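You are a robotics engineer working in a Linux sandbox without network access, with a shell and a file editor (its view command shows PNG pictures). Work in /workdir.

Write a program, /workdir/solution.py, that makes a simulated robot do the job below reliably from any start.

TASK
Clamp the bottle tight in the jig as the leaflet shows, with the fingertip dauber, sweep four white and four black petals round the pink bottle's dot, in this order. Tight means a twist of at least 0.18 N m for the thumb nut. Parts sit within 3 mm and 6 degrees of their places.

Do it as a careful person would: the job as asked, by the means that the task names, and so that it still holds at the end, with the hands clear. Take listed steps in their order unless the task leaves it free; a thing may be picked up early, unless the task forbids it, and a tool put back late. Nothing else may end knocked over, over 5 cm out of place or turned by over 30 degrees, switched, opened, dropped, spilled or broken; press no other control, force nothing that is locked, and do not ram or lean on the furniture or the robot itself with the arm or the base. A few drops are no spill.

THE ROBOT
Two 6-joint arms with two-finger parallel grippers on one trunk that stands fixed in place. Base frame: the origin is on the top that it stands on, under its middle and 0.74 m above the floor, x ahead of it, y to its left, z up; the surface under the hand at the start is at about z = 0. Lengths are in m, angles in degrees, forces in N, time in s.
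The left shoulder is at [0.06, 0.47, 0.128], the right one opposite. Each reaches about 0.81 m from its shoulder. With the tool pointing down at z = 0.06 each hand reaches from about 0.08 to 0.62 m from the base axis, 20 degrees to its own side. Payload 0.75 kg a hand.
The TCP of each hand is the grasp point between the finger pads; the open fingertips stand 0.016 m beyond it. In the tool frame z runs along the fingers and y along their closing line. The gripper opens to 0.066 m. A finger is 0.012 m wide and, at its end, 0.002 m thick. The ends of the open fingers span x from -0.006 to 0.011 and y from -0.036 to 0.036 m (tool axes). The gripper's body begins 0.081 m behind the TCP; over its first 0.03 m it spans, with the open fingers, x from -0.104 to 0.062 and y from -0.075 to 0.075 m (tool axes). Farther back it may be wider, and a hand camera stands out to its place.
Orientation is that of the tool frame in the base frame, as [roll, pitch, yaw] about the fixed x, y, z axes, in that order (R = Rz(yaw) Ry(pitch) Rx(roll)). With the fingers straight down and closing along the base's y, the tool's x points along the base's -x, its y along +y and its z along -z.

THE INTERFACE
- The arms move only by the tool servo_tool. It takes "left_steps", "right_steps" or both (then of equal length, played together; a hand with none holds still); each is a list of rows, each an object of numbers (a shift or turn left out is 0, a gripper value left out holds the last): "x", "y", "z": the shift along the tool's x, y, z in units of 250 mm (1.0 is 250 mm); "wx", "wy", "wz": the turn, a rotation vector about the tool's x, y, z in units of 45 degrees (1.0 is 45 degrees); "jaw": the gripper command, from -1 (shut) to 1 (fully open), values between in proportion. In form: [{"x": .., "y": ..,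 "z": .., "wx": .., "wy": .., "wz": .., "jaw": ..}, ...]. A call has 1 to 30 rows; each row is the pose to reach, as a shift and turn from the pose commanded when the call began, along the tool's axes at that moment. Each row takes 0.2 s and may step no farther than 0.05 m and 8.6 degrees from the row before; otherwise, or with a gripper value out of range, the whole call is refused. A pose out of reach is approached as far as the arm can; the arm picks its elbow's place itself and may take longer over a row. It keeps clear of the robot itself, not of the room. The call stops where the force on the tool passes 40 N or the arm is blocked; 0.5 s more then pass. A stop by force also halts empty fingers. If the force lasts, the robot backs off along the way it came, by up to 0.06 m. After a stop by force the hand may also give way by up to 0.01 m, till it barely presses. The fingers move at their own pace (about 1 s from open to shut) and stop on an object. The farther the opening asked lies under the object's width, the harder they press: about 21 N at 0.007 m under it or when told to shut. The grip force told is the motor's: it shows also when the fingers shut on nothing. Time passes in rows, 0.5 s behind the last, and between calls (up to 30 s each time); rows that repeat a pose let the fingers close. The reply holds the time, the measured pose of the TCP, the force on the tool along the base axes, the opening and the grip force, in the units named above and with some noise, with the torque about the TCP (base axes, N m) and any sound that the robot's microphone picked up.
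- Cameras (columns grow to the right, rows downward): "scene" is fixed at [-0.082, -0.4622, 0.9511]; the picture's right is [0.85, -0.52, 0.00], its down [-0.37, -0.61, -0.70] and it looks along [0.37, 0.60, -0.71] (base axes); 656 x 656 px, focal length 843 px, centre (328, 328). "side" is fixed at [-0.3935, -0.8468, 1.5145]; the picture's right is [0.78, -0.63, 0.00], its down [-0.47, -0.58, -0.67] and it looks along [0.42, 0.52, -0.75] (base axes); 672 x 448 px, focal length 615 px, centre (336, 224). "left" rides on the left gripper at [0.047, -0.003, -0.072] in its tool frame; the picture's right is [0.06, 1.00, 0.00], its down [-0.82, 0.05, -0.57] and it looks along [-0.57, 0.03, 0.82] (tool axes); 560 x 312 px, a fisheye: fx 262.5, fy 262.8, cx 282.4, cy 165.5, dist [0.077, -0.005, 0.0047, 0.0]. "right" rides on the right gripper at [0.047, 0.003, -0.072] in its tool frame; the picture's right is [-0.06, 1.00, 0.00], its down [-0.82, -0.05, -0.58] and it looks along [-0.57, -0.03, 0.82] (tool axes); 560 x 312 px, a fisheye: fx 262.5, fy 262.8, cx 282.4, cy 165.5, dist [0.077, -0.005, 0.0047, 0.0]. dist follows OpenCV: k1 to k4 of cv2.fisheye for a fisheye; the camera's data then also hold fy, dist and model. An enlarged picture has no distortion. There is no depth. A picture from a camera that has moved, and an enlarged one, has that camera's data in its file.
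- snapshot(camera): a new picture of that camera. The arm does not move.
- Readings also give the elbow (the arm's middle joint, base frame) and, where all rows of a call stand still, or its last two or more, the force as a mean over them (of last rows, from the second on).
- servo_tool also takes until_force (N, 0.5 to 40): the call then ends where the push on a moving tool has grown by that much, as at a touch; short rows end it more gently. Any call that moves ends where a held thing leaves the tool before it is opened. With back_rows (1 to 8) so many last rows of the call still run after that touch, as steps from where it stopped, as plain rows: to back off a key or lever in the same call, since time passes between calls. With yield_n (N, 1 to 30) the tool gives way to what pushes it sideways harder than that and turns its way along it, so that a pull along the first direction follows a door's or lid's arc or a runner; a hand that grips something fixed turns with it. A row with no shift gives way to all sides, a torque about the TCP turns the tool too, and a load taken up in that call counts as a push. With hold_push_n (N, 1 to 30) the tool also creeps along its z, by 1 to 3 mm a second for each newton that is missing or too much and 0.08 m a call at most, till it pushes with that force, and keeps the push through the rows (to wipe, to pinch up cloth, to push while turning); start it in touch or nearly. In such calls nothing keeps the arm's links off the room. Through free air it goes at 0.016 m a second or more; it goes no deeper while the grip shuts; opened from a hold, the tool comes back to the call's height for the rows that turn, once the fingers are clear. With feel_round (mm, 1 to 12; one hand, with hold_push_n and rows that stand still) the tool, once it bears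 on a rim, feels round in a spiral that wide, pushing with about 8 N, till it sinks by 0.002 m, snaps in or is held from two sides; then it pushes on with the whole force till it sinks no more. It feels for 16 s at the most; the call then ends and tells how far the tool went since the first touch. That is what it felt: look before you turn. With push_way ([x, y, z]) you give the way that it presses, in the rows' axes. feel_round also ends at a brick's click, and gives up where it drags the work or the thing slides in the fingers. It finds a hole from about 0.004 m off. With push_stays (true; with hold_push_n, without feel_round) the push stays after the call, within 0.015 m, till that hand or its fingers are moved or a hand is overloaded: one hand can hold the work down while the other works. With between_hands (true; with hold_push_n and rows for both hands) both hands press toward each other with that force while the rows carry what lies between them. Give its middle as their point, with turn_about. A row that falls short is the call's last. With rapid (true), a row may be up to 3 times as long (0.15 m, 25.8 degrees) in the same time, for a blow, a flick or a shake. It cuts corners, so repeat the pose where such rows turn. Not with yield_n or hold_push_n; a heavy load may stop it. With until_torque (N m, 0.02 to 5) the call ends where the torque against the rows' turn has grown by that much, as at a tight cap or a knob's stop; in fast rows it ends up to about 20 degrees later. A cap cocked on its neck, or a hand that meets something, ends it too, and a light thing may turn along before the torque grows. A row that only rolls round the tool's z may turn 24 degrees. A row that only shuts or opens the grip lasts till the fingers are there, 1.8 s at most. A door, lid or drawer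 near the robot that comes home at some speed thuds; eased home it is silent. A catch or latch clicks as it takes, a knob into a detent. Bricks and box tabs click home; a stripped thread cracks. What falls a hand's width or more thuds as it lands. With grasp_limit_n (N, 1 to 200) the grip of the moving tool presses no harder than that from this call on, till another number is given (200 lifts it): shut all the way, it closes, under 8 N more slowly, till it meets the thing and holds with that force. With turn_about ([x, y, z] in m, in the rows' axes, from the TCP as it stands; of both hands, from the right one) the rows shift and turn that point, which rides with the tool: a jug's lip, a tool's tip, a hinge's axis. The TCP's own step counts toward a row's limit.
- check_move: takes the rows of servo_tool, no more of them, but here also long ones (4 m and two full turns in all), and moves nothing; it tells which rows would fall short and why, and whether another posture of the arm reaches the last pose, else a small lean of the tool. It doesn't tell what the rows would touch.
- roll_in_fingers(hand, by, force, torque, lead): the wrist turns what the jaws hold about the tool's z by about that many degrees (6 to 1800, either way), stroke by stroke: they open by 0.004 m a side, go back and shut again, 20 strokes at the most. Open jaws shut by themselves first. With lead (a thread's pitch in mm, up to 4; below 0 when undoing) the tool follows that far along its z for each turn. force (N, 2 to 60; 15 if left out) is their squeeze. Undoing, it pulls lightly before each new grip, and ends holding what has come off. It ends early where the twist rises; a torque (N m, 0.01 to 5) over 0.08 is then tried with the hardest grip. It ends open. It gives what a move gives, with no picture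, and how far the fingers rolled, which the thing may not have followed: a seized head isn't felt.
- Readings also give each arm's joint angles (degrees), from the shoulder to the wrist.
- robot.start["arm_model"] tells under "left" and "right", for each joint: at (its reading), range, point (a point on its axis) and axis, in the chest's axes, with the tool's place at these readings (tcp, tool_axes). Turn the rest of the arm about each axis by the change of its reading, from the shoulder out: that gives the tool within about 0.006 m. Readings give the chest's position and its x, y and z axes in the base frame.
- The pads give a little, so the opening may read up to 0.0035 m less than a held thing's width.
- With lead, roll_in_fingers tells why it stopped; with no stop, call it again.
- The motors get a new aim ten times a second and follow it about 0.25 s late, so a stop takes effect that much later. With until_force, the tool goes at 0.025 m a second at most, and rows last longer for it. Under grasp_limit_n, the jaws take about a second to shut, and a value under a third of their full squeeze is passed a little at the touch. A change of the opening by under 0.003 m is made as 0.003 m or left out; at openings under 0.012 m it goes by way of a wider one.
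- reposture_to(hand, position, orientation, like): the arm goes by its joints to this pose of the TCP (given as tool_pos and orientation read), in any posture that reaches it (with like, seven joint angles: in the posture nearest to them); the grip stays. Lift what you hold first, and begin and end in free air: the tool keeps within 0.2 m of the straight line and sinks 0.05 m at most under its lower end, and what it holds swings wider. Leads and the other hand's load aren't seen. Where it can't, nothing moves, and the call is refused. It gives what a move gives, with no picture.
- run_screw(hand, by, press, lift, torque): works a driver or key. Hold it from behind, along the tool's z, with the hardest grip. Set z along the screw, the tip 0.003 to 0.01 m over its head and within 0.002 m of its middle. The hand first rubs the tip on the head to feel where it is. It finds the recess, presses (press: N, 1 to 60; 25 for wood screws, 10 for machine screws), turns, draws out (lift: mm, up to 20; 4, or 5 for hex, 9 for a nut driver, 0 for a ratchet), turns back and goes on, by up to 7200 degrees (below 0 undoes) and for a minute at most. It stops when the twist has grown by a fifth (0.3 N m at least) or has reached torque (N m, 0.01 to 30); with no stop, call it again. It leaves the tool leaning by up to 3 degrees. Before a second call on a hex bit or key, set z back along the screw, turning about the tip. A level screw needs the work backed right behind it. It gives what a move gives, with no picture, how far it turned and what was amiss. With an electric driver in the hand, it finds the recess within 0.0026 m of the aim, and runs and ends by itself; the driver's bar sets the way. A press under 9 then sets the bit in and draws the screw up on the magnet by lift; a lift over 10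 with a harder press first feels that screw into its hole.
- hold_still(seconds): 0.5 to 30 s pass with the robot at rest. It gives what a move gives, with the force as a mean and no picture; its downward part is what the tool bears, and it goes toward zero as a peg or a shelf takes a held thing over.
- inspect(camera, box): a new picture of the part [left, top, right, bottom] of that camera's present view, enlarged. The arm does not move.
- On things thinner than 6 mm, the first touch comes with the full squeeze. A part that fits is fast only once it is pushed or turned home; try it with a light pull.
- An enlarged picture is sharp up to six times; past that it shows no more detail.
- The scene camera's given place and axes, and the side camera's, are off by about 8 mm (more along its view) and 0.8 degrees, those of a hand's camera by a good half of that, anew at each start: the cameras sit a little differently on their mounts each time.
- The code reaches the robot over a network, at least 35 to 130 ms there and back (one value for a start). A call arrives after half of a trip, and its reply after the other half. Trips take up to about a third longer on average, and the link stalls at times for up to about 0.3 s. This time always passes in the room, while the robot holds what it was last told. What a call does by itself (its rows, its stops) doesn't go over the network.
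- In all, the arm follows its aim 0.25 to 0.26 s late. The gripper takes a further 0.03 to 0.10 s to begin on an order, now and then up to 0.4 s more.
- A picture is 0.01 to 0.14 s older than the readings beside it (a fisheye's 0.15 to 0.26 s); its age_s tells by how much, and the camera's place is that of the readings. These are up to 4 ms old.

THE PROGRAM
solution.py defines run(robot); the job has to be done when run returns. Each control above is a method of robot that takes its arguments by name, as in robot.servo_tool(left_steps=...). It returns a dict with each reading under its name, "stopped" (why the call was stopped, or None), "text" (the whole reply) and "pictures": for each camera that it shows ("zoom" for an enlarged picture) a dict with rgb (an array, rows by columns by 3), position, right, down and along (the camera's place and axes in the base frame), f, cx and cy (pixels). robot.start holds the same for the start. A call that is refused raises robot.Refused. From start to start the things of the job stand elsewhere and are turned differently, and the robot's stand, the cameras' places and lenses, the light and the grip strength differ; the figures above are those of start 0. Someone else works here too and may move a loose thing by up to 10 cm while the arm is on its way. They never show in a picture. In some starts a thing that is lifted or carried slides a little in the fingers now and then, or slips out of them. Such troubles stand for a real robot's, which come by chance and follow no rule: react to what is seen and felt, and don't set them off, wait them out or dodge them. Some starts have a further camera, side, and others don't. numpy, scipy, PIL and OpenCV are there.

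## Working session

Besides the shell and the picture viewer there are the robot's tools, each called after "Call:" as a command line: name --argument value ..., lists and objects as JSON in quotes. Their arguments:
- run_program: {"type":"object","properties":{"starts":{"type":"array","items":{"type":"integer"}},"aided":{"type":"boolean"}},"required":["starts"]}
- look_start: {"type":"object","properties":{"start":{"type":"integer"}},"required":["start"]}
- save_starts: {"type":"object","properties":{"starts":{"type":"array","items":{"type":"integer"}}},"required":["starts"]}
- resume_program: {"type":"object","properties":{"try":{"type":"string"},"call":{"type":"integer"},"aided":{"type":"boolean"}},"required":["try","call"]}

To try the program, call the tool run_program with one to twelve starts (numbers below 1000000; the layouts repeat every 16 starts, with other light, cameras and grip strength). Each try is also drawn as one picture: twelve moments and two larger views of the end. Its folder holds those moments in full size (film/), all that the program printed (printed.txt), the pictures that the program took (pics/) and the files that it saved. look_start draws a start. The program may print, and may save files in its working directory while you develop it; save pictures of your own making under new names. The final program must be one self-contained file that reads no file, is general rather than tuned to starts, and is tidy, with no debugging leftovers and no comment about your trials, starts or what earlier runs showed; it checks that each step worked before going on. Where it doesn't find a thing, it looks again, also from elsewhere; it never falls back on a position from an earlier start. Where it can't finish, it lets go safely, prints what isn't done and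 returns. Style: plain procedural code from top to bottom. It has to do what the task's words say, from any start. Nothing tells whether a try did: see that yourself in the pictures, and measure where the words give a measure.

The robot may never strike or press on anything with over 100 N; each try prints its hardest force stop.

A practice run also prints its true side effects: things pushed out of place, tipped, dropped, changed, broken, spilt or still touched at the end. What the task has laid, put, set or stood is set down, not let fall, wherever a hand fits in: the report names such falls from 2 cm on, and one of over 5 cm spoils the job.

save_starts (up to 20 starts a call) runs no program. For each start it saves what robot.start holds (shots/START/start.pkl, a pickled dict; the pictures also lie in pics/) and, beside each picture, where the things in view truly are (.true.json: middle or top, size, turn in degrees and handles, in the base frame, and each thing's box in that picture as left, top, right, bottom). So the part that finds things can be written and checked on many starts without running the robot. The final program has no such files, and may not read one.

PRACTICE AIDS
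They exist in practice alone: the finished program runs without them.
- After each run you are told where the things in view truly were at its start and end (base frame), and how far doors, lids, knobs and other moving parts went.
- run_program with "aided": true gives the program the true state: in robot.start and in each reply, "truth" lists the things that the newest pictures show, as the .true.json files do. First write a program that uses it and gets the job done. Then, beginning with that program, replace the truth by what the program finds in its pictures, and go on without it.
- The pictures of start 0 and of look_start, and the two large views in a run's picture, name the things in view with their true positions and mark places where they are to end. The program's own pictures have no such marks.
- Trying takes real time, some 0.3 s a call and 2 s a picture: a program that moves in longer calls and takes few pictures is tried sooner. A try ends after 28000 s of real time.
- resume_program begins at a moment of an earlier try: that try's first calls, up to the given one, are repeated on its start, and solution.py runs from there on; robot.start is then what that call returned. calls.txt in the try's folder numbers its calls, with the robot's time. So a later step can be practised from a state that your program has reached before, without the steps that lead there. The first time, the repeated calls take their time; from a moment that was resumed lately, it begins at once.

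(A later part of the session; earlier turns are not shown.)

Call:
run_program --starts '[1008,1025,1042,1059,1076,1093,1110,1127,1144,1161,1178,1195]'

```text
start 1008: the program ran to its end; ended at 1743 s after 1434 calls; force stops 0; side effects: none; picture: runs/081_start1008/film.png
truly, at the start (base frame, m): bottle saddle middle [0.499, 0.213, 0.023], turned 6.0 degrees; end stop middle [0.43, 0.485, 0.043], turned -90.0 degrees; bottle saddle middle [0.304, 0.399, 0.023], turned 152.0 degrees; end stop middle [0.43, 0.385, 0.043], turned -90.0 degrees; neck rest middle [0.177, 0.31, 0.037], turned -140.0 degrees; clamp bar middle [0.203, 0.471, 0.007], turned 158.0 degrees; pink bottle middle [0.43, 0.1, 0.04], turned 0.0 degrees; thumb nut middle [0.361, 0.246, 0.009], turned -58.0 degrees; thumb nut middle [0.463, 0.581, 0.009], turned -14.0 degrees; fingertip dauber middle [0.432, -0.125, 0.05], turned -90.0 degrees; drying rack middle [0.28, -0.285, 0.014], turned -90.0 degrees; resin palette middle [0.445, -0.273, 0.008], turned 82.0 degrees; drying rack leaflet middle [0.624, -0.335, 0.133], turned -90.0 degrees
truly, at the end (base frame, m): bottle saddle middle [0.275, 0.095, 0.029], turned 90.0 degrees; end stop middle [0.275, -0.045, 0.045], turned -90.0 degrees; bottle saddle middle [0.275, 0.005, 0.029], turned 90.0 degrees; end stop middle [0.275, 0.264, 0.045], turned -90.0 degrees; neck rest middle [0.275, 0.2, 0.055], turned -90.0 degrees; clamp bar middle [0.276, 0.199, 0.099], turned 90.0 degrees; pink bottle middle [0.275, 0.11, 0.073], turned 0.0 degrees; thumb nut middle [0.239, 0.2, 0.115], turned -120.0 degrees; thumb nut middle [0.311, 0.2, 0.115], turned 44.0 degrees; fingertip dauber middle [0.431, -0.124,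 0.05], turned -92.0 degrees; drying rack middle [0.28, -0.285, 0.014], turned -90.0 degrees; resin palette middle [0.449, -0.271, 0.008], turned 82.0 degrees; drying rack leaflet middle [0.624, -0.335, 0.133], turned -90.0 degrees
The bottle is clamped and the petals are painted.

start 1025: the program ran to its end; ended at 1670 s after 1371 calls; force stops 0; side effects: none; picture: runs/081_start1025/film.png
truly, at the start (base frame, m): bottle saddle middle [0.369, 0.304, 0.023], turned 68.0 degrees; end stop middle [0.43, 0.485, 0.043], turned -90.0 degrees; bottle saddle middle [0.31, 0.461, 0.023], turned -38.0 degrees; end stop middle [0.43, 0.385, 0.043], turned -90.0 degrees; neck rest middle [0.462, 0.56, 0.037], turned -70.0 degrees; clamp bar middle [0.126, 0.354, 0.007], turned 116.0 degrees; pink bottle middle [0.43, 0.1, 0.04], turned 0.0 degrees; thumb nut middle [0.347, 0.161, 0.009], turned 160.0 degrees; thumb nut middle [0.326, 0.555, 0.009], turned -57.0 degrees; fingertip dauber middle [0.432, -0.125, 0.05], turned -90.0 degrees; drying rack middle [0.28, -0.285, 0.014], turned -90.0 degrees; resin palette middle [0.461, -0.279, 0.008], turned 85.0 degrees; drying rack leaflet middle [0.624, -0.335, 0.133], turned -90.0 degrees
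truly, at the end (base frame, m): bottle saddle middle [0.275, 0.005, 0.029], turned 90.0 degrees; end stop middle [0.275, -0.045, 0.045], turned -90.0 degrees; bottle saddle middle [0.275, 0.095, 0.029], turned -90.0 degrees; end stop middle [0.275, 0.264, 0.045], turned -90.0 degrees; neck rest middle [0.276, 0.201, 0.055], turned -90.0 degrees; clamp bar middle [0.274, 0.2, 0.099], turned 90.0 degrees; pink bottle middle [0.275, 0.109, 0.073], turned 0.0 degrees; thumb nut middle [0.311, 0.2, 0.115], turned -70.0 degrees; thumb nut middle [0.239, 0.2, 0.115], turned -32.0 degrees; fingertip dauber middle [0.432, -0.125, 0.05], turned -93.0 degrees; drying rack middle [0.28, -0.285, 0.014], turned -90.0 degrees; resin palette middle [0.465, -0.276, 0.008], turned 85.0 degrees; drying rack leaflet middle [0.624, -0.335, 0.133], turned -90.0 degrees
Trouble: the dauber does not get along its petal
The bottle is clamped and the petals are painted.

start 1042: the program ran to its end; ended at 1653 s after 1342 calls; force stops 0; side effects: none; picture: runs/081_start1042/film.png
truly, at the start (base frame, m): bottle saddle middle [0.284, 0.468, 0.023], turned 129.0 degrees; end stop middle [0.43, 0.485, 0.043], turned -90.0 degrees; bottle saddle middle [0.357, 0.154, 0.023], turned 157.0 degrees; end stop middle [0.43, 0.385, 0.043], turned -90.0 degrees; neck rest middle [0.202, 0.376, 0.037], turned 78.0 degrees; clamp bar middle [0.388, 0.556, 0.007], turned -24.0 degrees; pink bottle middle [0.43, 0.1, 0.04], turned 0.0 degrees; thumb nut middle [0.339, 0.364, 0.009], turned 77.0 degrees; thumb nut middle [0.318, 0.53, 0.009], turned -18.0 degrees; fingertip dauber middle [0.432, -0.125, 0.05], turned -90.0 degrees; drying rack middle [0.28, -0.285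, 0.014], turned -90.0 degrees; resin palette middle [0.442, -0.254, 0.008], turned 99.0 degrees; drying rack leaflet middle [0.624, -0.335, 0.133], turned -90.0 degrees
truly, at the end (base frame, m): bottle saddle middle [0.275, 0.005, 0.029], turned 90.0 degrees; end stop middle [0.275, -0.045, 0.045], turned -90.0 degrees; bottle saddle middle [0.275, 0.095, 0.029], turned 90.0 degrees; end stop middle [0.275, 0.264, 0.045], turned -90.0 degrees; neck rest middle [0.275, 0.2, 0.055], turned 90.0 degrees; clamp bar middle [0.276, 0.199, 0.099], turned 90.0 degrees; pink bottle middle [0.275, 0.11, 0.073], turned 0.0 degrees; thumb nut middle [0.239, 0.2, 0.115], turned -5.0 degrees; thumb nut middle [0.311, 0.2, 0.115], turned -59.0 degrees; fingertip dauber middle [0.431, -0.124, 0.05], turned -89.0 degrees; drying rack middle [0.28, -0.285, 0.014], turned -90.0 degrees; resin palette middle [0.442, -0.252, 0.008], turned 100.0 degrees; drying rack leaflet middle [0.624, -0.335, 0.133], turned -90.0 degrees
Trouble: the dauber's way is out of reach
Trouble: the dauber's way is out of reach
Trouble: the dauber's way is out of reach
The bottle is clamped and the petals are painted.

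start 1059: the program ran to its end; ended at 1664 s after 1326 calls; force stops 0; side effects: none; picture: runs/081_start1059/film.png
truly, at the start (base frame, m): bottle saddle middle [0.354, 0.31, 0.023], turned -164.0 degrees; end stop middle [0.43, 0.485, 0.043], turned -90.0 degrees; bottle saddle middle [0.395, 0.562, 0.023], turned 116.0 degrees; end stop middle [0.43, 0.385, 0.043], turned -90.0 degrees; neck rest middle [0.314, 0.436, 0.037], turned -29.0 degrees; clamp bar middle [0.291, 0.521, 0.007], turned 86.0 degrees; pink bottle middle [0.43, 0.1, 0.04], turned 0.0 degrees; thumb nut middle [0.157, 0.269, 0.009], turned -81.0 degrees; thumb nut middle [0.168, 0.352, 0.009], turned 146.0 degrees; fingertip dauber middle [0.432, -0.125, 0.05], turned -90.0 degrees; drying rack middle [0.28, -0.285, 0.014], turned -90.0 degrees; resin palette middle [0.42, -0.23, 0.008], turned 93.0 degrees; drying rack leaflet middle [0.624, -0.335, 0.133], turned -90.0 degrees
truly, at the end (base frame, m): bottle saddle middle [0.275, 0.005, 0.029], turned -90.0 degrees; end stop middle [0.275, -0.044, 0.045], turned -90.0 degrees; bottle saddle middle [0.275, 0.095, 0.029], turned 90.0 degrees; end stop middle [0.275, 0.264, 0.045], turned -90.0 degrees; neck rest middle [0.275, 0.2, 0.055], turned -90.0 degrees; clamp bar middle [0.275, 0.2, 0.099], turned 91.0 degrees; pink bottle middle [0.275, 0.112, 0.073], turned 0.0 degrees; thumb nut middle [0.239, 0.2, 0.115], turned -53.0 degrees; thumb nut middle [0.311, 0.2, 0.115], turned 146.0 degrees; fingertip dauber middle [0.431, -0.127, 0.05], turned -91.0 degrees; drying rack middle [0.28, -0.285, 0.014], turned -90.0 degrees; resin palette middle [0.424, -0.227, 0.008], turned 92.0 degrees; drying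 rack leaflet middle [0.624, -0.335, 0.133], turned -90.0 degrees
Trouble: the end stop does not sit right
The bottle is clamped and the petals are painted.

start 1076: the program ran to its end; ended at 1647 s after 1334 calls; force stops 0; side effects: none; picture: runs/081_start1076/film.png
truly, at the start (base frame, m): bottle saddle middle [0.3, 0.547, 0.023], turned 85.0 degrees; end stop middle [0.43, 0.485, 0.043], turned -90.0 degrees; bottle saddle middle [0.339, 0.398, 0.023], turned -89.0 degrees; end stop middle [0.43, 0.385, 0.043], turned -90.0 degrees; neck rest middle [0.199, 0.275, 0.037], turned -33.0 degrees; clamp bar middle [0.213, 0.516, 0.007], turned 153.0 degrees; pink bottle middle [0.43, 0.1, 0.04], turned 0.0 degrees; thumb nut middle [0.337, 0.442, 0.009], turned -75.0 degrees; thumb nut middle [0.153, 0.356, 0.009], turned -85.0 degrees; fingertip dauber middle [0.432, -0.125, 0.05], turned -90.0 degrees; drying rack middle [0.28, -0.285, 0.014], turned -90.0 degrees; resin palette middle [0.426, -0.295, 0.008], turned 81.0 degrees; drying rack leaflet middle [0.624, -0.335, 0.133], turned -90.0 degrees
truly, at the end (base frame, m): bottle saddle middle [0.275, 0.095, 0.029], turned -90.0 degrees; end stop middle [0.275, -0.046, 0.045], turned -90.0 degrees; bottle saddle middle [0.275, 0.005, 0.029], turned -90.0 degrees; end stop middle [0.275, 0.264, 0.045], turned -90.0 degrees; neck rest middle [0.274, 0.2, 0.055], turned 89.0 degrees; clamp bar middle [0.275, 0.2, 0.099], turned -90.0 degrees; pink bottle middle [0.275, 0.11, 0.073], turned 0.0 degrees; thumb nut middle [0.239, 0.2, 0.115], turned -120.0 degrees; thumb nut middle [0.311, 0.2, 0.115], turned -100.0 degrees; fingertip dauber middle [0.429, -0.127, 0.05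], turned -91.0 degrees; drying rack middle [0.28, -0.285, 0.014], turned -90.0 degrees; resin palette middle [0.431, -0.289, 0.008], turned 81.0 degrees; drying rack leaflet middle [0.624, -0.335, 0.133], turned -90.0 degrees
The bottle is clamped and the petals are painted.

start 1093: the program ran to its end; ended at 1887 s after 1564 calls; force stops 0; side effects: none; picture: runs/081_start1093/film.png
truly, at the start (base frame, m): bottle saddle middle [0.105, 0.258, 0.023], turned 15.0 degrees; end stop middle [0.43, 0.485, 0.043], turned -90.0 degrees; bottle saddle middle [0.44, 0.57, 0.023], turned -126.0 degrees; end stop middle [0.43, 0.385, 0.043], turned -90.0 degrees; neck rest middle [0.283, 0.346, 0.037], turned 71.0 degrees; clamp bar middle [0.232, 0.46, 0.007], turned -83.0 degrees; pink bottle middle [0.43, 0.1, 0.04], turned 0.0 degrees; thumb nut middle [0.358, 0.274, 0.009], turned -19.0 degrees; thumb nut middle [0.234, 0.58, 0.009], turned -96.0 degrees; fingertip dauber middle [0.432, -0.125, 0.05], turned -90.0 degrees; drying rack middle [0.28, -0.285, 0.014], turned -90.0 degrees; drying rack leaflet middle [0.624, -0.335, 0.133], turned -90.0 degrees; resin palette middle [0.442, -0.235, 0.008], turned 77.0 degrees
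truly, at the end (base frame, m): bottle saddle middle [0.275, 0.005, 0.029], turned 90.0 degrees; end stop middle [0.275, -0.045, 0.045], turned -90.0 degrees; bottle saddle middle [0.275, 0.095, 0.029], turned -90.0 degrees; end stop middle [0.275, 0.264, 0.045], turned -90.0 degrees; neck rest middle [0.275, 0.2, 0.055], turned 90.0 degrees; clamp bar middle [0.276, 0.199, 0.099], turned 90.0 degrees; pink bottle middle [0.275, 0.111, 0.073], turned 0.0 degrees; thumb nut middle [0.239, 0.2, 0.115], turned -121.0 degrees; thumb nut middle [0.311, 0.2, 0.115], turned -116.0 degrees; fingertip dauber middle [0.429, -0.127, 0.05], turned -92.0 degrees; drying rack middle [0.28, -0.285, 0.014], turned -90.0 degrees; drying rack leaflet middle [0.624, -0.335, 0.133], turned -90.0 degrees; resin palette middle [0.448, -0.231, 0.008], turned 78.0 degrees
Trouble: the dauber does not get along its petal
A white petal is swept, but hardly shows.
The bottle is clamped and the petals are painted.

start 1110: the program ran to its end; ended at 1692 s after 1388 calls; force stops 0; side effects: none; picture: runs/081_start1110/film.png
truly, at the start (base frame, m): bottle saddle middle [0.435, 0.574, 0.023], turned -80.0 degrees; end stop middle [0.43, 0.485, 0.043], turned -90.0 degrees; bottle saddle middle [0.305, 0.396, 0.023], turned 165.0 degrees; end stop middle [0.43, 0.385, 0.043], turned -90.0 degrees; neck rest middle [0.223, 0.45, 0.037], turned -35.0 degrees; clamp bar middle [0.325, 0.564, 0.007], turned -82.0 degrees; pink bottle middle [0.43, 0.1, 0.04], turned 0.0 degrees; thumb nut middle [0.295, 0.502, 0.009], turned 156.0 degrees; thumb nut middle [0.109, 0.269, 0.009], turned 45.0 degrees; fingertip dauber middle [0.432, -0.125, 0.05], turned -90.0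 degrees; drying rack middle [0.28, -0.285, 0.014], turned -90.0 degrees; drying rack leaflet middle [0.624, -0.335, 0.133], turned -90.0 degrees; resin palette middle [0.456, -0.229, 0.008], turned 98.0 degrees
truly, at the end (base frame, m): bottle saddle middle [0.275, 0.095, 0.029], turned -90.0 degrees; end stop middle [0.275, -0.045, 0.045], turned -90.0 degrees; bottle saddle middle [0.275, 0.005, 0.029], turned 90.0 degrees; end stop middle [0.275, 0.264, 0.045], turned -90.0 degrees; neck rest middle [0.276, 0.199, 0.055], turned 90.0 degrees; clamp bar middle [0.276, 0.2, 0.099], turned -90.0 degrees; pink bottle middle [0.275, 0.111, 0.073], turned 0.0 degrees; thumb nut middle [0.239, 0.2, 0.115], turned 89.0 degrees; thumb nut middle [0.311, 0.2, 0.115], turned 96.0 degrees; fingertip dauber middle [0.43, -0.123, 0.05], turned -90.0 degrees; drying rack middle [0.28, -0.285, 0.014], turned -90.0 degrees; drying rack leaflet middle [0.624, -0.335, 0.133], turned -90.0 degrees; resin palette middle [0.46, -0.226, 0.008], turned 98.0 degrees
The bottle is clamped and the petals are painted.

start 1127: the program ran to its end; ended at 1712 s after 1412 calls; force stops 0; side effects: none; picture: runs/081_start1127/film.png
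truly, at the start (base frame, m): bottle saddle middle [0.32, 0.441, 0.023], turned 58.0 degrees; end stop middle [0.43, 0.485, 0.043], turned -90.0 degrees; bottle saddle middle [0.219, 0.518, 0.023], turned 6.0 degrees; end stop middle [0.43, 0.385, 0.043], turned -90.0 degrees; neck rest middle [0.122, 0.347, 0.037], turned 133.0 degrees; clamp bar middle [0.502, 0.534, 0.007], turned -178.0 degrees; pink bottle middle [0.43, 0.1, 0.04], turned 0.0 degrees; thumb nut middle [0.22, 0.357, 0.009], turned -105.0 degrees; thumb nut middle [0.167, 0.181, 0.009], turned 65.0 degrees; fingertip dauber middle [0.432, -0.125, 0.05], turned -90.0 degrees; drying rack middle [0.28, -0.285, 0.014], turned -90.0 degrees; jig leaflet middle [0.632, 0.143, 0.133], turned -90.0 degrees; drying rack leaflet middle [0.624, -0.335, 0.133], turned -90.0 degrees; resin palette middle [0.462, -0.232, 0.008], turned 90.0 degrees
truly, at the end (base frame, m): bottle saddle middle [0.275, 0.005, 0.029], turned 90.0 degrees; end stop middle [0.275, -0.044, 0.045], turned -90.0 degrees; bottle saddle middle [0.275, 0.095, 0.029], turned -90.0 degrees; end stop middle [0.275, 0.264, 0.045], turned -90.0 degrees; neck rest middle [0.276, 0.2, 0.055], turned 89.0 degrees; clamp bar middle [0.275, 0.2, 0.099], turned -90.0 degrees; pink bottle middle [0.275, 0.11, 0.073], turned 0.0 degrees; thumb nut middle [0.239, 0.2, 0.115], turned -121.0 degrees; thumb nut middle [0.311, 0.2, 0.115], turned -147.0 degrees; fingertip dauber middle [0.431, -0.124, 0.05], turned -92.0 degrees; drying rack middle [0.28, -0.285, 0.014], turned -90.0 degrees; jig leaflet middle [0.632, 0.143, 0.133], turned -90.0 degrees; drying rack leaflet middle [0.624, -0.335, 0.133], turned -90.0 degrees; resin palette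 middle [0.465, -0.229, 0.008], turned 91.0 degrees
The bottle is clamped and the petals are painted.

start 1144: the program ran to its end; ended at 1926 s after 1622 calls; force stops 0; side effects: none; picture: runs/081_start1144/film.png
truly, at the start (base frame, m): bottle saddle middle [0.156, 0.187, 0.023], turned -94.0 degrees; end stop middle [0.43, 0.485, 0.043], turned -90.0 degrees; bottle saddle middle [0.477, 0.555, 0.023], turned -106.0 degrees; end stop middle [0.43, 0.385, 0.043], turned -90.0 degrees; neck rest middle [0.292, 0.385, 0.037], turned -86.0 degrees; clamp bar middle [0.29, 0.554, 0.007], turned -53.0 degrees; pink bottle middle [0.43, 0.1, 0.04], turned 0.0 degrees; thumb nut middle [0.078, 0.33, 0.009], turned -169.0 degrees; thumb nut middle [0.351, 0.058, 0.009], turned -117.0 degrees; fingertip dauber middle [0.432, -0.125, 0.05], turned -90.0 degrees; drying rack middle [0.28, -0.285, 0.014], turned -90.0 degrees; resin palette middle [0.429, -0.293, 0.008], turned 75.0 degrees; jig leaflet middle [0.609, 0.132, 0.133], turned -89.0 degrees; drying rack leaflet middle [0.624, -0.335, 0.133], turned -90.0 degrees
truly, at the end (base frame, m): bottle saddle middle [0.275, 0.005, 0.029], turned -90.0 degrees; end stop middle [0.275, -0.044, 0.045], turned -90.0 degrees; bottle saddle middle [0.275, 0.095, 0.029], turned 90.0 degrees; end stop middle [0.275, 0.264, 0.045], turned -90.0 degrees; neck rest middle [0.276, 0.201, 0.055], turned -90.0 degrees; clamp bar middle [0.276, 0.2, 0.099], turned -90.0 degrees; pink bottle middle [0.275, 0.111, 0.073], turned 0.0 degrees; thumb nut middle [0.311, 0.2, 0.115], turned -108.0 degrees; thumb nut middle [0.239, 0.2, 0.115], turned 18.0 degrees; fingertip dauber middle [0.431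, -0.125, 0.05], turned -91.0 degrees; drying rack middle [0.28, -0.285, 0.014], turned -90.0 degrees; resin palette middle [0.434, -0.29, 0.008], turned 75.0 degrees; jig leaflet middle [0.609, 0.132, 0.133], turned -89.0 degrees; drying rack leaflet middle [0.624, -0.335, 0.133], turned -90.0 degrees
Trouble: the thumb nut does not sit right
The bottle is clamped and the petals are painted.

start 1161: the program ran to its end; ended at 1817 s after 1458 calls; force stops 0; side effects: none; picture: runs/081_start1161/film.png
truly, at the start (base frame, m): bottle saddle middle [0.424, 0.276, 0.023], turned 97.0 degrees; end stop middle [0.43, 0.485, 0.043], turned -90.0 degrees; bottle saddle middle [0.43, 0.335, 0.027], turned -90.0 degrees; end stop middle [0.43, 0.385, 0.043], turned -90.0 degrees; neck rest middle [0.331, 0.392, 0.037], turned 45.0 degrees; clamp bar middle [0.242, 0.548, 0.007], turned 87.0 degrees; pink bottle middle [0.43, 0.1, 0.04], turned 0.0 degrees; thumb nut middle [0.142, 0.25, 0.009], turned 7.0 degrees; thumb nut middle [0.314, 0.491, 0.009], turned 43.0 degrees; fingertip dauber middle [0.432, -0.125, 0.05], turned -90.0 degrees; drying rack middle [0.28, -0.285, 0.014], turned -90.0 degrees; resin palette middle [0.437, -0.267, 0.008], turned 56.0 degrees; drying rack leaflet middle [0.624, -0.335, 0.133], turned -90.0 degrees
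truly, at the end (base frame, m): bottle saddle middle [0.275, 0.005, 0.029], turned 90.0 degrees; end stop middle [0.275, -0.046, 0.045], turned -90.0 degrees; bottle saddle middle [0.275, 0.095, 0.029], turned -90.0 degrees; end stop middle [0.275, 0.264, 0.045], turned -90.0 degrees; neck rest middle [0.274, 0.2, 0.055], turned 89.0 degrees; clamp bar middle [0.276, 0.2, 0.099], turned -90.0 degrees; pink bottle middle [0.275, 0.111, 0.073], turned 0.0 degrees; thumb nut middle [0.311, 0.2, 0.115], turned 22.0 degrees; thumb nut middle [0.239, 0.2, 0.115], turned -25.0 degrees; fingertip dauber middle [0.432, -0.126, 0.05], turned -91.0 degrees; drying rack middle [0.28, -0.285, 0.014], turned -90.0 degrees; resin palette middle [0.44, -0.265, 0.008], turned 57.0 degrees; drying rack leaflet middle [0.624, -0.335, 0.133], turned -90.0 degrees
Trouble: the thumb nut is not where it was
The bottle is clamped and the petals are painted.

start 1178: the program ran to its end; ended at 1606 s after 1361 calls; force stops 0; side effects: none; picture: runs/081_start1178/film.png
truly, at the start (base frame, m): bottle saddle middle [0.312, 0.414, 0.023], turned 21.0 degrees; end stop middle [0.43, 0.485, 0.043], turned -90.0 degrees; bottle saddle middle [0.146, 0.332, 0.023], turned -2.0 degrees; end stop middle [0.43, 0.385, 0.043], turned -90.0 degrees; neck rest middle [0.37, 0.556, 0.037], turned -18.0 degrees; clamp bar middle [0.455, 0.57, 0.007], turned -131.0 degrees; pink bottle middle [0.43, 0.1, 0.04], turned 0.0 degrees; thumb nut middle [0.243, 0.563, 0.009], turned 66.0 degrees; thumb nut middle [0.3, 0.337, 0.009], turned 48.0 degrees; fingertip dauber middle [0.432, -0.125, 0.05], turned -90.0 degrees; drying rack middle [0.28, -0.285, 0.014], turned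 -90.0 degrees; resin palette middle [0.433, -0.262, 0.008], turned 104.0 degrees; drying rack leaflet middle [0.624, -0.335, 0.133], turned -90.0 degrees; jig leaflet middle [0.61, 0.108, 0.133], turned -93.0 degrees
truly, at the end (base frame, m): bottle saddle middle [0.275, 0.005, 0.029], turned 90.0 degrees; end stop middle [0.275, -0.044, 0.045], turned -90.0 degrees; bottle saddle middle [0.275, 0.095, 0.029], turned 90.0 degrees; end stop middle [0.275, 0.264, 0.045], turned -90.0 degrees; neck rest middle [0.276, 0.199, 0.055], turned -90.0 degrees; clamp bar middle [0.276, 0.2, 0.099], turned -90.0 degrees; pink bottle middle [0.275, 0.111, 0.073], turned 0.0 degrees; thumb nut middle [0.311, 0.2, 0.115], turned 106.0 degrees; thumb nut middle [0.239, 0.2, 0.115], turned -3.0 degrees; fingertip dauber middle [0.43, -0.127, 0.05], turned -91.0 degrees; drying rack middle [0.28, -0.285, 0.014], turned -90.0 degrees; resin palette middle [0.436, -0.258, 0.008], turned 104.0 degrees; drying rack leaflet middle [0.624, -0.335, 0.133], turned -90.0 degrees; jig leaflet middle [0.61, 0.108, 0.133], turned -93.0 degrees
The bottle is clamped and the petals are painted.

start 1195: the program ran to its end; ended at 1852 s after 1419 calls; force stops 0; side effects: none; picture: runs/081_start1195/film.png
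truly, at the start (base frame, m): bottle saddle middle [0.509, 0.554, 0.023], turned -126.0 degrees; end stop middle [0.43, 0.485, 0.043], turned -90.0 degrees; bottle saddle middle [0.276, 0.453, 0.023], turned 148.0 degrees; end stop middle [0.43, 0.385, 0.043], turned -90.0 degrees; neck rest middle [0.33, 0.314, 0.037], turned 25.0 degrees; clamp bar middle [0.08, 0.225, 0.007], turned -15.0 degrees; pink bottle middle [0.43, 0.1, 0.04], turned 0.0 degrees; thumb nut middle [0.418, 0.275, 0.009], turned 76.0 degrees; thumb nut middle [0.212, 0.525, 0.009], turned 169.0 degrees; fingertip dauber middle [0.432, -0.125, 0.05], turned -90.0 degrees; drying rack middle [0.28, -0.285, 0.014], turned -90.0 degrees; resin palette middle [0.447, -0.266, 0.008], turned 112.0 degrees; drying rack leaflet middle [0.624, -0.335, 0.133], turned -90.0 degrees; jig leaflet middle [0.625, 0.119, 0.133], turned -92.0 degrees
truly, at the end (base frame, m): bottle saddle middle [0.275, 0.095, 0.029], turned 90.0 degrees; end stop middle [0.275, -0.046, 0.045], turned -90.0 degrees; bottle saddle middle [0.275, 0.005, 0.029], turned 90.0 degrees; end stop middle [0.275, 0.264, 0.045], turned -90.0 degrees; neck rest middle [0.275, 0.2, 0.055], turned 90.0 degrees; clamp bar middle [0.276, 0.199, 0.099], turned 90.0 degrees; pink bottle middle [0.275, 0.111, 0.073], turned 0.0 degrees; thumb nut middle [0.239, 0.2, 0.115], turned 87.0 degrees; thumb nut middle [0.311, 0.2, 0.115], turned 36.0 degrees; fingertip dauber middle [0.432, -0.126, 0.05], turned -91.0 degrees; drying rack middle [0.28, -0.285, 0.014], turned -90.0 degrees; resin palette middle [0.451, -0.263, 0.008], turned 111.0 degrees; drying rack leaflet middle [0.624, -0.335, 0.133], turned -90.0 degrees; jig leaflet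 middle [0.625, 0.119, 0.133], turned -92.0 degrees
Trouble: the thumb nut is not where it was
The bottle is clamped and the petals are painted.
```

```bash
cd /workdir; md5sum solution.py; ls runs/081_start1093; ls runs/081_start1093/pics | tail -30; ls runs/081_start1093/pics | wc -l; ls runs/081_start1093/film; tail -5 runs/081_start1093/calls.txt | cut -c1-300; cat runs/081_start1093/pics/$(ls runs/081_start1093/pics | grep json | tail -1) | head -c 900
```

```text
1805914b29bef91b5b5e04ed85eb215c  solution.py
calls.txt
film
film.png
pics
printed.txt
solution.py
881_left.json
881_left.png
891_left.json
891_left.png
902_left.json
902_left.png
914_left.json
914_left.png
928_left.json
928_left.png
939_left.json
939_left.png
960_left.json
960_left.png
970_left.json
970_left.png
985_right.json
985_right.png
987_right.json
987_right.png
989_right.json
989_right.png
991_right.json
991_right.png
993_right.json
993_right.png
996_right.json
996_right.png
998_right.json
998_right.png
390
00_0s.png
01_55s.png
02_99s.png
03_195s.png
04_303s.png
05_471s.png
06_647s.png
07_887s.png
08_1102s.png
09_1363s.png
10_1593s.png
11_1887s.png
1560 1877.4 s servo_tool
1561 1880.4 s servo_tool
1562 1881.6 s servo_tool
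1563 1881.7 s snapshot
1564 1886.9 s servo_tool
{"position": [0.3571, -0.1888, 0.1083], "right": [-0.6048, 0.794, 0.0608], "down": [0.3902, 0.229, 0.8918], "along": [0.6941, 0.5631, -0.4484], "f": 262.5, "cx": 282.4, "cy": 165.5, "fy": 262.8, "dist": [0.077, -0.005, 0.0047, 0.0], "model": "fisheye", "age_s": 0.191}
```

View /workdir/runs/081_start1093/film.png

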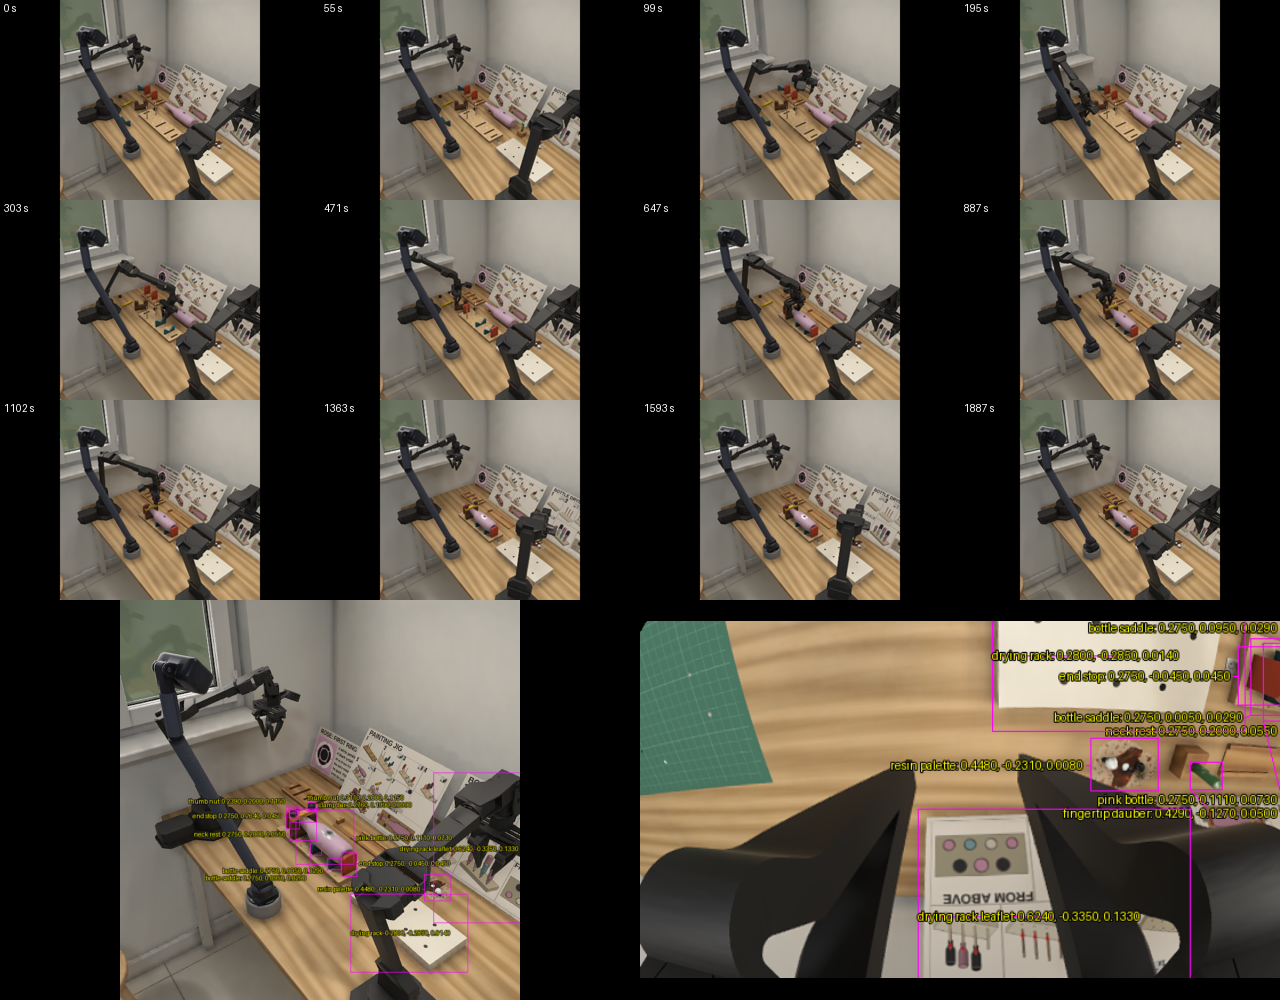

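```bash
cd /workdir && md5sum solution.py && ls runs | grep '^081' && ls runs/081_start1093 && cat runs/081_start1093/printed.txt && ls runs/081_start1093/pics | wc -l && cat runs/081_start1042/printed.txt
```

```text
1805914b29bef91b5b5e04ed85eb215c  solution.py
081_start1008
081_start1025
081_start1042
081_start1059
081_start1076
081_start1093
081_start1110
081_start1127
081_start1144
081_start1161
081_start1178
081_start1195
calls.txt
film
film.png
pics
printed.txt
solution.py
Trouble: the dauber does not get along its petal
A white petal is swept, but hardly shows.
The bottle is clamped and the petals are painted.
390
Trouble: the dauber's way is out of reach
Trouble: the dauber's way is out of reach
Trouble: the dauber's way is out of reach
The bottle is clamped and the petals are painted.
```

```bash
cd /workdir && ls src && cat src/j_paint*
```

```text
a_geom.py
b_shapes.py
c_vision.py
d_arm.py
e_plan.py
f_look.py
g_find.py
g_survey.py
h_handle.py
i_nuts.py
j_paint.py
k_main.py

# ---------------------------------------------------------------- the dauber

DAUBER_GRIP = grip_pose(0, 38, -28)
DAUBER_SEAT = (0, 0, 4 * MM)    # where its tip stands in the block
BALL = shift(z=6 * MM)          # the middle of its round tip
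SHORT = 1.4 * MM                # how far that tip falls short of its reckoned place, toward the arm's foot


def facing(arm, point):
    """The upright dauber's pose with its tip at a point, turned so that the hand leans toward the arm's foot."""
    return pose(point) @ turn("z", np.arctan2(*(arm["foot"] - point)[1::-1]) / DEG)


def ball(arm):
    return (hand_pose(arm) @ arm["grip"] @ BALL)[:3, 3]


def allowance(arm, touches):
    """A shift of the tip's aim. The camera is unsure of the tip's distance; the heights of its touches tell that."""
    sight = ball(arm) - (hand_pose(arm) @ arm["mount"])[:3, 3]
    height = np.mean(touches) if touches else 0.0
    return pose((SHORT * unit(sight * [1, 1, 0]) + sight * height / sight[2]) * [1, 1, 0])


def take_dauber(arm, room):
    """Draws the dauber out of its block, which is found under it."""
    dauber = loose(room, HANDLE)[0]
    holder = {**placed(HOLDER["shape"], shift(*dauber["pose"][:2, 3])), "kind": HOLDER}
    set_opening(arm, 34, 4)
    travel(arm, room, facing(arm, dauber["pose"][:3, 3]) @ shift(0.04, 0, 0.03) @ DAUBER_GRIP)
    for way, mm, degrees in (((0.015, 0, 0.005), 6, 25), ((0, 0, 0), 2, 2)):
        view = snapshot(arm)
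        if not sight_part(arm, room, holder, view, mm, degrees):
            raise Failed("the dauber's block is not where it was")
        dauber["pose"] = upright = facing(arm, carry(holder["pose"], DAUBER_SEAT))
        if not sight_part(arm, room, dauber, view, 1, 0, 3):
            raise Failed("the dauber is not seen in its block")
        dauber["pose"] = upright
        glide(arm, facing(arm, dauber["pose"][:3, 3]) @ shift(*way) @ DAUBER_GRIP, 10)
    settle(arm, facing(arm, dauber["pose"][:3, 3]) @ DAUBER_GRIP, (1, 1, 1.5), 1.0)
    arm["grip"] = inv(hand_pose(arm)) @ dauber["pose"]
    set_opening(arm, 0, 3)
    debug("closed", arm["opening"])
    if not 11 < arm["opening"] < 20:
        raise Failed("the fingers missed the dauber")
    room["parts"] = [part for part in room["parts"] if part["kind"] is not HOLDER] + [holder]
    dauber.update(kind=DAUBER, shape=DAUBER["shape"])
    arm["load"] = dauber
    glide(arm, shift(z=0.05) @ hand_pose(arm), 6)
    sight_load(arm, room, snapshot(arm))


def come_to_holder(arm, room, holder):
    """Brings the held dauber over its block, which is searched for if it is not where it was."""
    for attempt in range(2):
        if attempt:
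            views = look_round(arm, room, FAR_FAN)
            near = np.linalg.norm(level(0) - holder["pose"][:3, 3], axis=-1) < 0.15
            holder["pose"] = find_flat(views, holder["shape"], near & open_table(arm, room))
            refine(views, holder, [])
        travel(arm, room, shift(z=0.055) @ facing(arm, carry(holder["pose"], DAUBER_SEAT)) @ inv(arm["grip"]))
        if sight_part(arm, room, holder, snapshot(arm), 6, 25, rise=1):
            return
    raise Failed("the dauber's block is not found")


def put_dauber_back(arm, room):
    """Stands the dauber in its block, without pushing: the fit is close and the block is light.

    Where it bears on the rim, it is lifted until its tip shows beside the dark hole, and is aimed a little otherwise.
    """
    if not arm["load"]:
        take_dauber(arm, room)
    dauber, holder = arm["load"], loose(room, HOLDER)[0]
    come_to_holder(arm, room, holder)
    for nudge in (0, 0.8, -0.8):
        for height, mm in ((43, 6), (36, 2)):
            view = snapshot(arm)
            sight_load(arm, room, view)
            if not sight_part(arm, room, holder, view, mm, mm, rise=1):
                raise Failed("the dauber's block is not where it was")
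            seat = facing(arm, carry(holder["pose"], DAUBER_SEAT))
            place = allowance(arm, room["touches"]) @ seat @ shift(nudge * MM)
            settle(arm, shift(z=height * MM) @ place, (0.8, 0.8, 2), 0.7, point=arm["grip"])
        ease_down(arm, place, 17)
        if off_place(arm, place)[2] < 6 * MM:
            break
        for height in (22, 28, 36, 52):
            settle(arm, shift(z=height * MM) @ place, (1.5, 1.5, 3), 1.0, point=arm["grip"])
    else:
        raise Failed("the dauber does not go into its block")
    let_go(arm, 19)
    dauber.update(kind=HANDLE, shape=HANDLE["shape"], pose=seat)
    look_at_seated(arm, room, dauber)
    sight = unit((seat - hand_pose(arm) @ arm["mount"])[:3, 3])
    if np.linalg.norm(np.cross((dauber["pose"] - seat)[:3, 3], sight)) > 6 * MM:
        raise Failed("the dauber does not stand in its block")


# ---------------------------------------------------------------- painting

BODY = 35.8 * MM               # the bottle's radius
TOUCH = 2.0 * MM               # how far the tip's command lies under what it touches, for a good newton
PRESS = 2.5 * MM               # the same while it sweeps
FRICTION = 0.7
GIVE = np.array([[0.4, 0, -0.25], [0, 2.85, 0], [-0.25, 0, 1]])    # the arm's relative give: inward, sideways, upward


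def round_dot(dot, along, across, above=0.0):
    """Points over the bottle's side, from their distances along its surface from the dot."""
    angle, radius = np.asarray(across) / BODY, BODY + above
    return carry(dot, np.stack([along + 0 * angle, radius * np.sin(angle), radius * np.cos(angle) - BODY], -1))


def creep(arm, point, elbow=0.4):
    """Sends the tip's command to a point and tilts the hand so that the elbow opens by at least so many degrees.

    The joints then keep sliding the same way and their friction stays the same, so that the
    command's lead over the tip tells how hard it presses. Returns that lead.
    """
    aim, held = arm["aim"], inv(arm["grip"] @ BALL)
    inward = unit((arm["foot"] - aim[:3, 3]) * [1, 1, 0])
    tilted = Rotation.from_rotvec(np.outer([0, 1], np.cross(inward, [0, 0, DEG]))).as_matrix() @ aim[:3, :3]
    angles = [angles_for(arm, T @ held) for T in (aim, pose(point, tilted[0]), pose(point, tilted[1]))]
    if any(each is None for each in angles):
        raise Failed("the dauber's way is out of reach")
    before, shifted, leaning = angles
    after = shifted + (leaning - shifted) * max((before[2] - elbow - shifted[2]) / (leaning[2] - shifted[2]), 0.2)
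    tools = forward(arm, np.array([before, after]))[0]
    play(arm, [row(to_vector(inv(tools[0]) @ tools[1]))])
    arm["aim"] = true_pose(arm, after) @ inv(held)
    return arm["aim"][:3, 3] - ball(arm)


def touch_down(arm, point, doubt):
    """Sets the tip's middle lightly down on a point whose height is known within doubt.

    Returns the lead that the command has in free air.
    """
    above = facing(arm, point) @ shift(0.008, 0, doubt + 0.013) @ turn("y", 9)
    settle(arm, above, (3, 3, 2), 1.5, point=arm["grip"] @ BALL)
    arm["aim"] = hand_pose(arm) @ arm["grip"] @ BALL
    leads = [creep(arm, arm["aim"][:3, 3] - 0.004 * above[:3, 0], 2.0) for _ in range(2)][1:]
    for height in (6, 4, 2, 0):
        lead = np.r_[np.mean(leads[-2:], 0)[:2], np.mean(leads, 0)[2]]
        leads.append(creep(arm, point + lead + [0, 0, doubt + height * MM]))
    debug("leads", np.array(leads)[:, 2] / MM)
    lead, stalled = np.mean(leads[-4:], 0), False
    while ball(arm)[2] > point[2] - doubt - 2 * MM:
        height = ball(arm)[2]
        creep(arm, np.r_[point[:2], height - (2 if stalled else 1) * TOUCH] + lead)
        debug("   down", (ball(arm) - point) / MM, (arm["aim"][:3, 3] - ball(arm) - lead) / MM)
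        if stalled and height - ball(arm)[2] < 0.8 * MM:
            return lead
        stalled = height - ball(arm)[2] < 0.8 * MM
    raise Failed("the dauber's tip meets nothing")


def sweep(arm, dot, radius, start, end):
    """Sweeps one petal, an arc round the dot. The arm is soft sideways: its command must run ahead by what it gives.

    Returns how much higher than reckoned the tip met the bottle.
    """
    def arc(angle):
        place = radius * np.cos(angle * DEG), radius * np.sin(angle * DEG)
        point = round_dot(dot, *place, 6 * MM)
        return point, unit(point - round_dot(dot, *place))

    point, normal = arc(start)
    lead, axes = touch_down(arm, point, 3 * MM), facing(arm, point)[:3, :3]
    met = sunk = (ball(arm) - point) @ normal / normal[2]
    stride, angle, extra = np.sign(end - start) * 2.2 * MM / radius / DEG, start, np.zeros(3)
    for _ in range(40):
        if (end - angle) / stride < 0.3:
            glide(arm, shift(z=0.03) @ hand_pose(arm), 15)
            return met
        point, normal = arc(angle + stride)
        way = arc(angle + 1.4 * stride)[0] - ball(arm)
        way = unit(way - (way @ normal) * normal)
        push = FRICTION * way - normal
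        ahead = axes @ (GIVE @ axes.T @ (PRESS * push / -push[2]) + [0, 0.8 * MM * way @ axes[:, 1], 0])
        now = creep(arm, point + lead + ahead + extra + [0, 0, sunk])
        miss = point - ball(arm)
        height = -miss @ normal / normal[2]
        sunk = max(min(sunk, (sunk + height) / 2), height - TOUCH / 2)
        extra += 0.4 * (miss + [0, 0, height]) * [1, 1, 0]
        local = carry(inv(dot), ball(arm))
        across = BODY * np.arctan2(local[1], local[2] + BODY)
        angle += wrap(np.arctan2(across, local[0]) / DEG - angle)
        debug("  r %.1f a %.0f h %.1f" % (np.hypot(local[0], across) / MM, angle, height / MM), "extra", extra @ axes / MM, "lead", (now - lead) @ axes / MM)
        if np.linalg.norm(now - lead) > 0.02 or np.linalg.norm(miss) > 0.008:
            break
    raise Failed("the dauber does not get along its petal")


def look_past_dauber(arm, room, point, aside=0.04):
    """A view of a point from beside it, in which the dauber is measured afresh."""
    travel(arm, room, facing(arm, point) @ shift(0.04, aside, 0.05) @ DAUBER_GRIP)
    view = snapshot(arm)
    for _ in range(2):
        sight_load(arm, room, view)
    sight_jig(arm, room, view)
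    return with_tones(arm, view)


def tip_paint(arm, view):
    """The paint that shows on the dauber's tip, or None."""
    spots = np.array(list(product((2.5, 4), (-2, 0, 2), (2, 3)))) * MM
    light, _, yellow = np.median(sample(view["tones"], project(view, carry(inv(arm["mount"]) @ arm["grip"], spots))), 0)
    debug("tip", light, yellow)
    return "black" if light < -0.52 else "white" if yellow < -0.1 else None


def sight_paints(arm, room):
    """Finds the blobs on the palette afresh: from either side of it, else from high above."""
    middle = (room["paints"]["white"] + room["paints"]["black"]) / 2
    for aside in (0.065, -0.065, None):
        views = [look_past_dauber(arm, room, middle + [0, 0, 0.01], aside)] if aside else look_round(arm, room, FAR_FAN)
        record("pal", arm, views[0], grip=arm["grip"])
        paints = find_paints(views, middle, 0.13)
        if paints:
            room["paints"] = paints
            return
    raise Failed("the palette is not found")


def dip(arm, room, paint):
    """Loads the dauber's tip from a blob on the palette."""
    sight_paints(arm, room)
    point = room["paints"][paint] + [0, 0, 8 * MM]
    travel(arm, room, facing(arm, point) @ shift(0.008, 0, 0.03) @ inv(arm["grip"]))
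    touch_down(arm, point, 5 * MM)
    debug("dip", (ball(arm) - point) / MM)
    glide(arm, shift(z=0.04) @ hand_pose(arm), 15)


def unrolled(view, dot, reach):
    """The bottle's side round a dot, in half-millimetre cells: distances along and across, tones, what is shown."""
    along, across = np.meshgrid(*[np.arange(-half, half, 0.5 * MM) for half in reach])
    return (along, across, *shown_at(view, view["tones"], round_dot(dot, along, across)))


def sight_dot(view, dot, reach):
    """The dot's frame, from the darkest spot on the bottle within reach (along, across) of a guess, or None."""
    along, across, tones, shown = unrolled(view, dot, np.array(reach) + 0.012)
    light = tones[..., 0]
    dark = -standing_out(light, 4, 14) * (cv2.erode(np.uint8(shown), np.ones((25, 25))) > 0)
    dark *= (np.abs(along) < reach[0]) & (np.abs(across) < reach[1])
    spot = np.array([along.flat[dark.argmax()], across.flat[dark.argmax()]])
    if dark.max() < 0.1:
        return None
    for _ in range(3):
        near = np.hypot(along - spot[0], across - spot[1]) < 9 * MM
        weight = (np.percentile(light[near], 80) - 0.1 - light).clip(0) * near
        spot = np.array([(weight * along).sum(), (weight * across).sum()]) / weight.sum()
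    debug("dot by", spot / MM, "darkness", dark.max())
    return dot @ shift(spot[0], 0, -BODY) @ turn("x", -spot[1] / BODY / DEG) @ shift(z=BODY)


def sight_slide(arm, room):
    """How far the bottle lies toward its neck from its place: it has some play between the end stops."""
    bottle, place = next(part for part in room["parts"] if part["kind"] is BOTTLE), laid(room["jig"], 0)
    for along, aside in ((0.14, -0.04), (0.16, 0.04)):
        view = look_past_dauber(arm, room, carry(place, [along, 0, BODY]), aside)
        bottle["pose"] = place
        if sight_part(arm, room, bottle, view, 3, 0.3, 0.2, 0.7):
            debug("SLIDE", -(inv(place) @ bottle["pose"])[0, 3] / MM);truth(arm["robot"], "pink", "scene")
            return -(inv(place) @ bottle["pose"])[0, 3]
    raise Failed("the bottle is not seen in the jig")


def find_dot(arm, room):
    """Finds the dot on the bottle's upper side, from one side of it or else from the other."""
    guess = room["jig"]["pose"] @ shift(0, -0.055, AXIS * MM + BODY) @ turn("z", 90)
    for aside in (0.04, -0.04):
        view = look_past_dauber(arm, room, guess[:3, 3], aside)
        record("d", arm, view, dot=guess, grip=arm["grip"])
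        dot = sight_dot(view, guess, (0.03, 0.022))
        if dot is not None:
            debug("DOT", where(room, dot))
            return dot
    raise Failed("the bottle's dot is not found")


def petal_shows(before, after, dot, paint, radius, start, end):
    """Whether a petal's strip has changed between two views: white paint takes the red away, black paint the light."""
    def change(distances, angles):
        distance, angle = np.meshgrid(distances * MM, angles * DEG)
        cells = round_dot(dot, distance * np.cos(angle), distance * np.sin(angle))
        return (shown_at(after, after["tones"], cells)[0] - shown_at(before, before["tones"], cells)[0]).reshape(-1, 3)

    beside = np.median(change(np.array([32]), np.arange(0, 360, 15)), 0)
    light, red, _ = np.percentile(change(radius + np.arange(-3, 4), np.linspace(start, end, 21)) - beside, 10, axis=0)
    debug("petal change", light, red)
    return (red if paint == "white" else light) < -0.055


def paint_petal(arm, room, paint, radius, start, end):
    """Dips the dauber, sees that its tip has taken the paint, and sweeps a petal. Returns whether it shows."""
    if not arm["load"]:
        take_dauber(arm, room)
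    dip(arm, room, paint)
    slide = sight_slide(arm, room)
    if room["dot"] is None:
        room["dot"] = find_dot(arm, room) @ shift(-slide)
    dot = room["dot"] @ shift(slide)
    before = look_past_dauber(arm, room, dot[:3, 3])
    record("w", arm, before, dot=dot, grip=arm["grip"])
    if tip_paint(arm, before) != paint:
        raise Failed("the dauber has not taken the %s paint" % paint)
    glide(arm, facing(arm, dot[:3, 3]) @ shift(0.02, 0, 0.03) @ inv(arm["grip"]))
    debug("allowance", allowance(arm, room["touches"])[:3, 3] / MM)
    room["touches"].append(sweep(arm, allowance(arm, room["touches"]) @ dot, radius * MM, start, end))
    after = look_past_dauber(arm, room, dot[:3, 3])
    record("w", arm, after, dot=dot, grip=arm["grip"])
    return petal_shows(before, after, dot, paint, radius, start, end)
```

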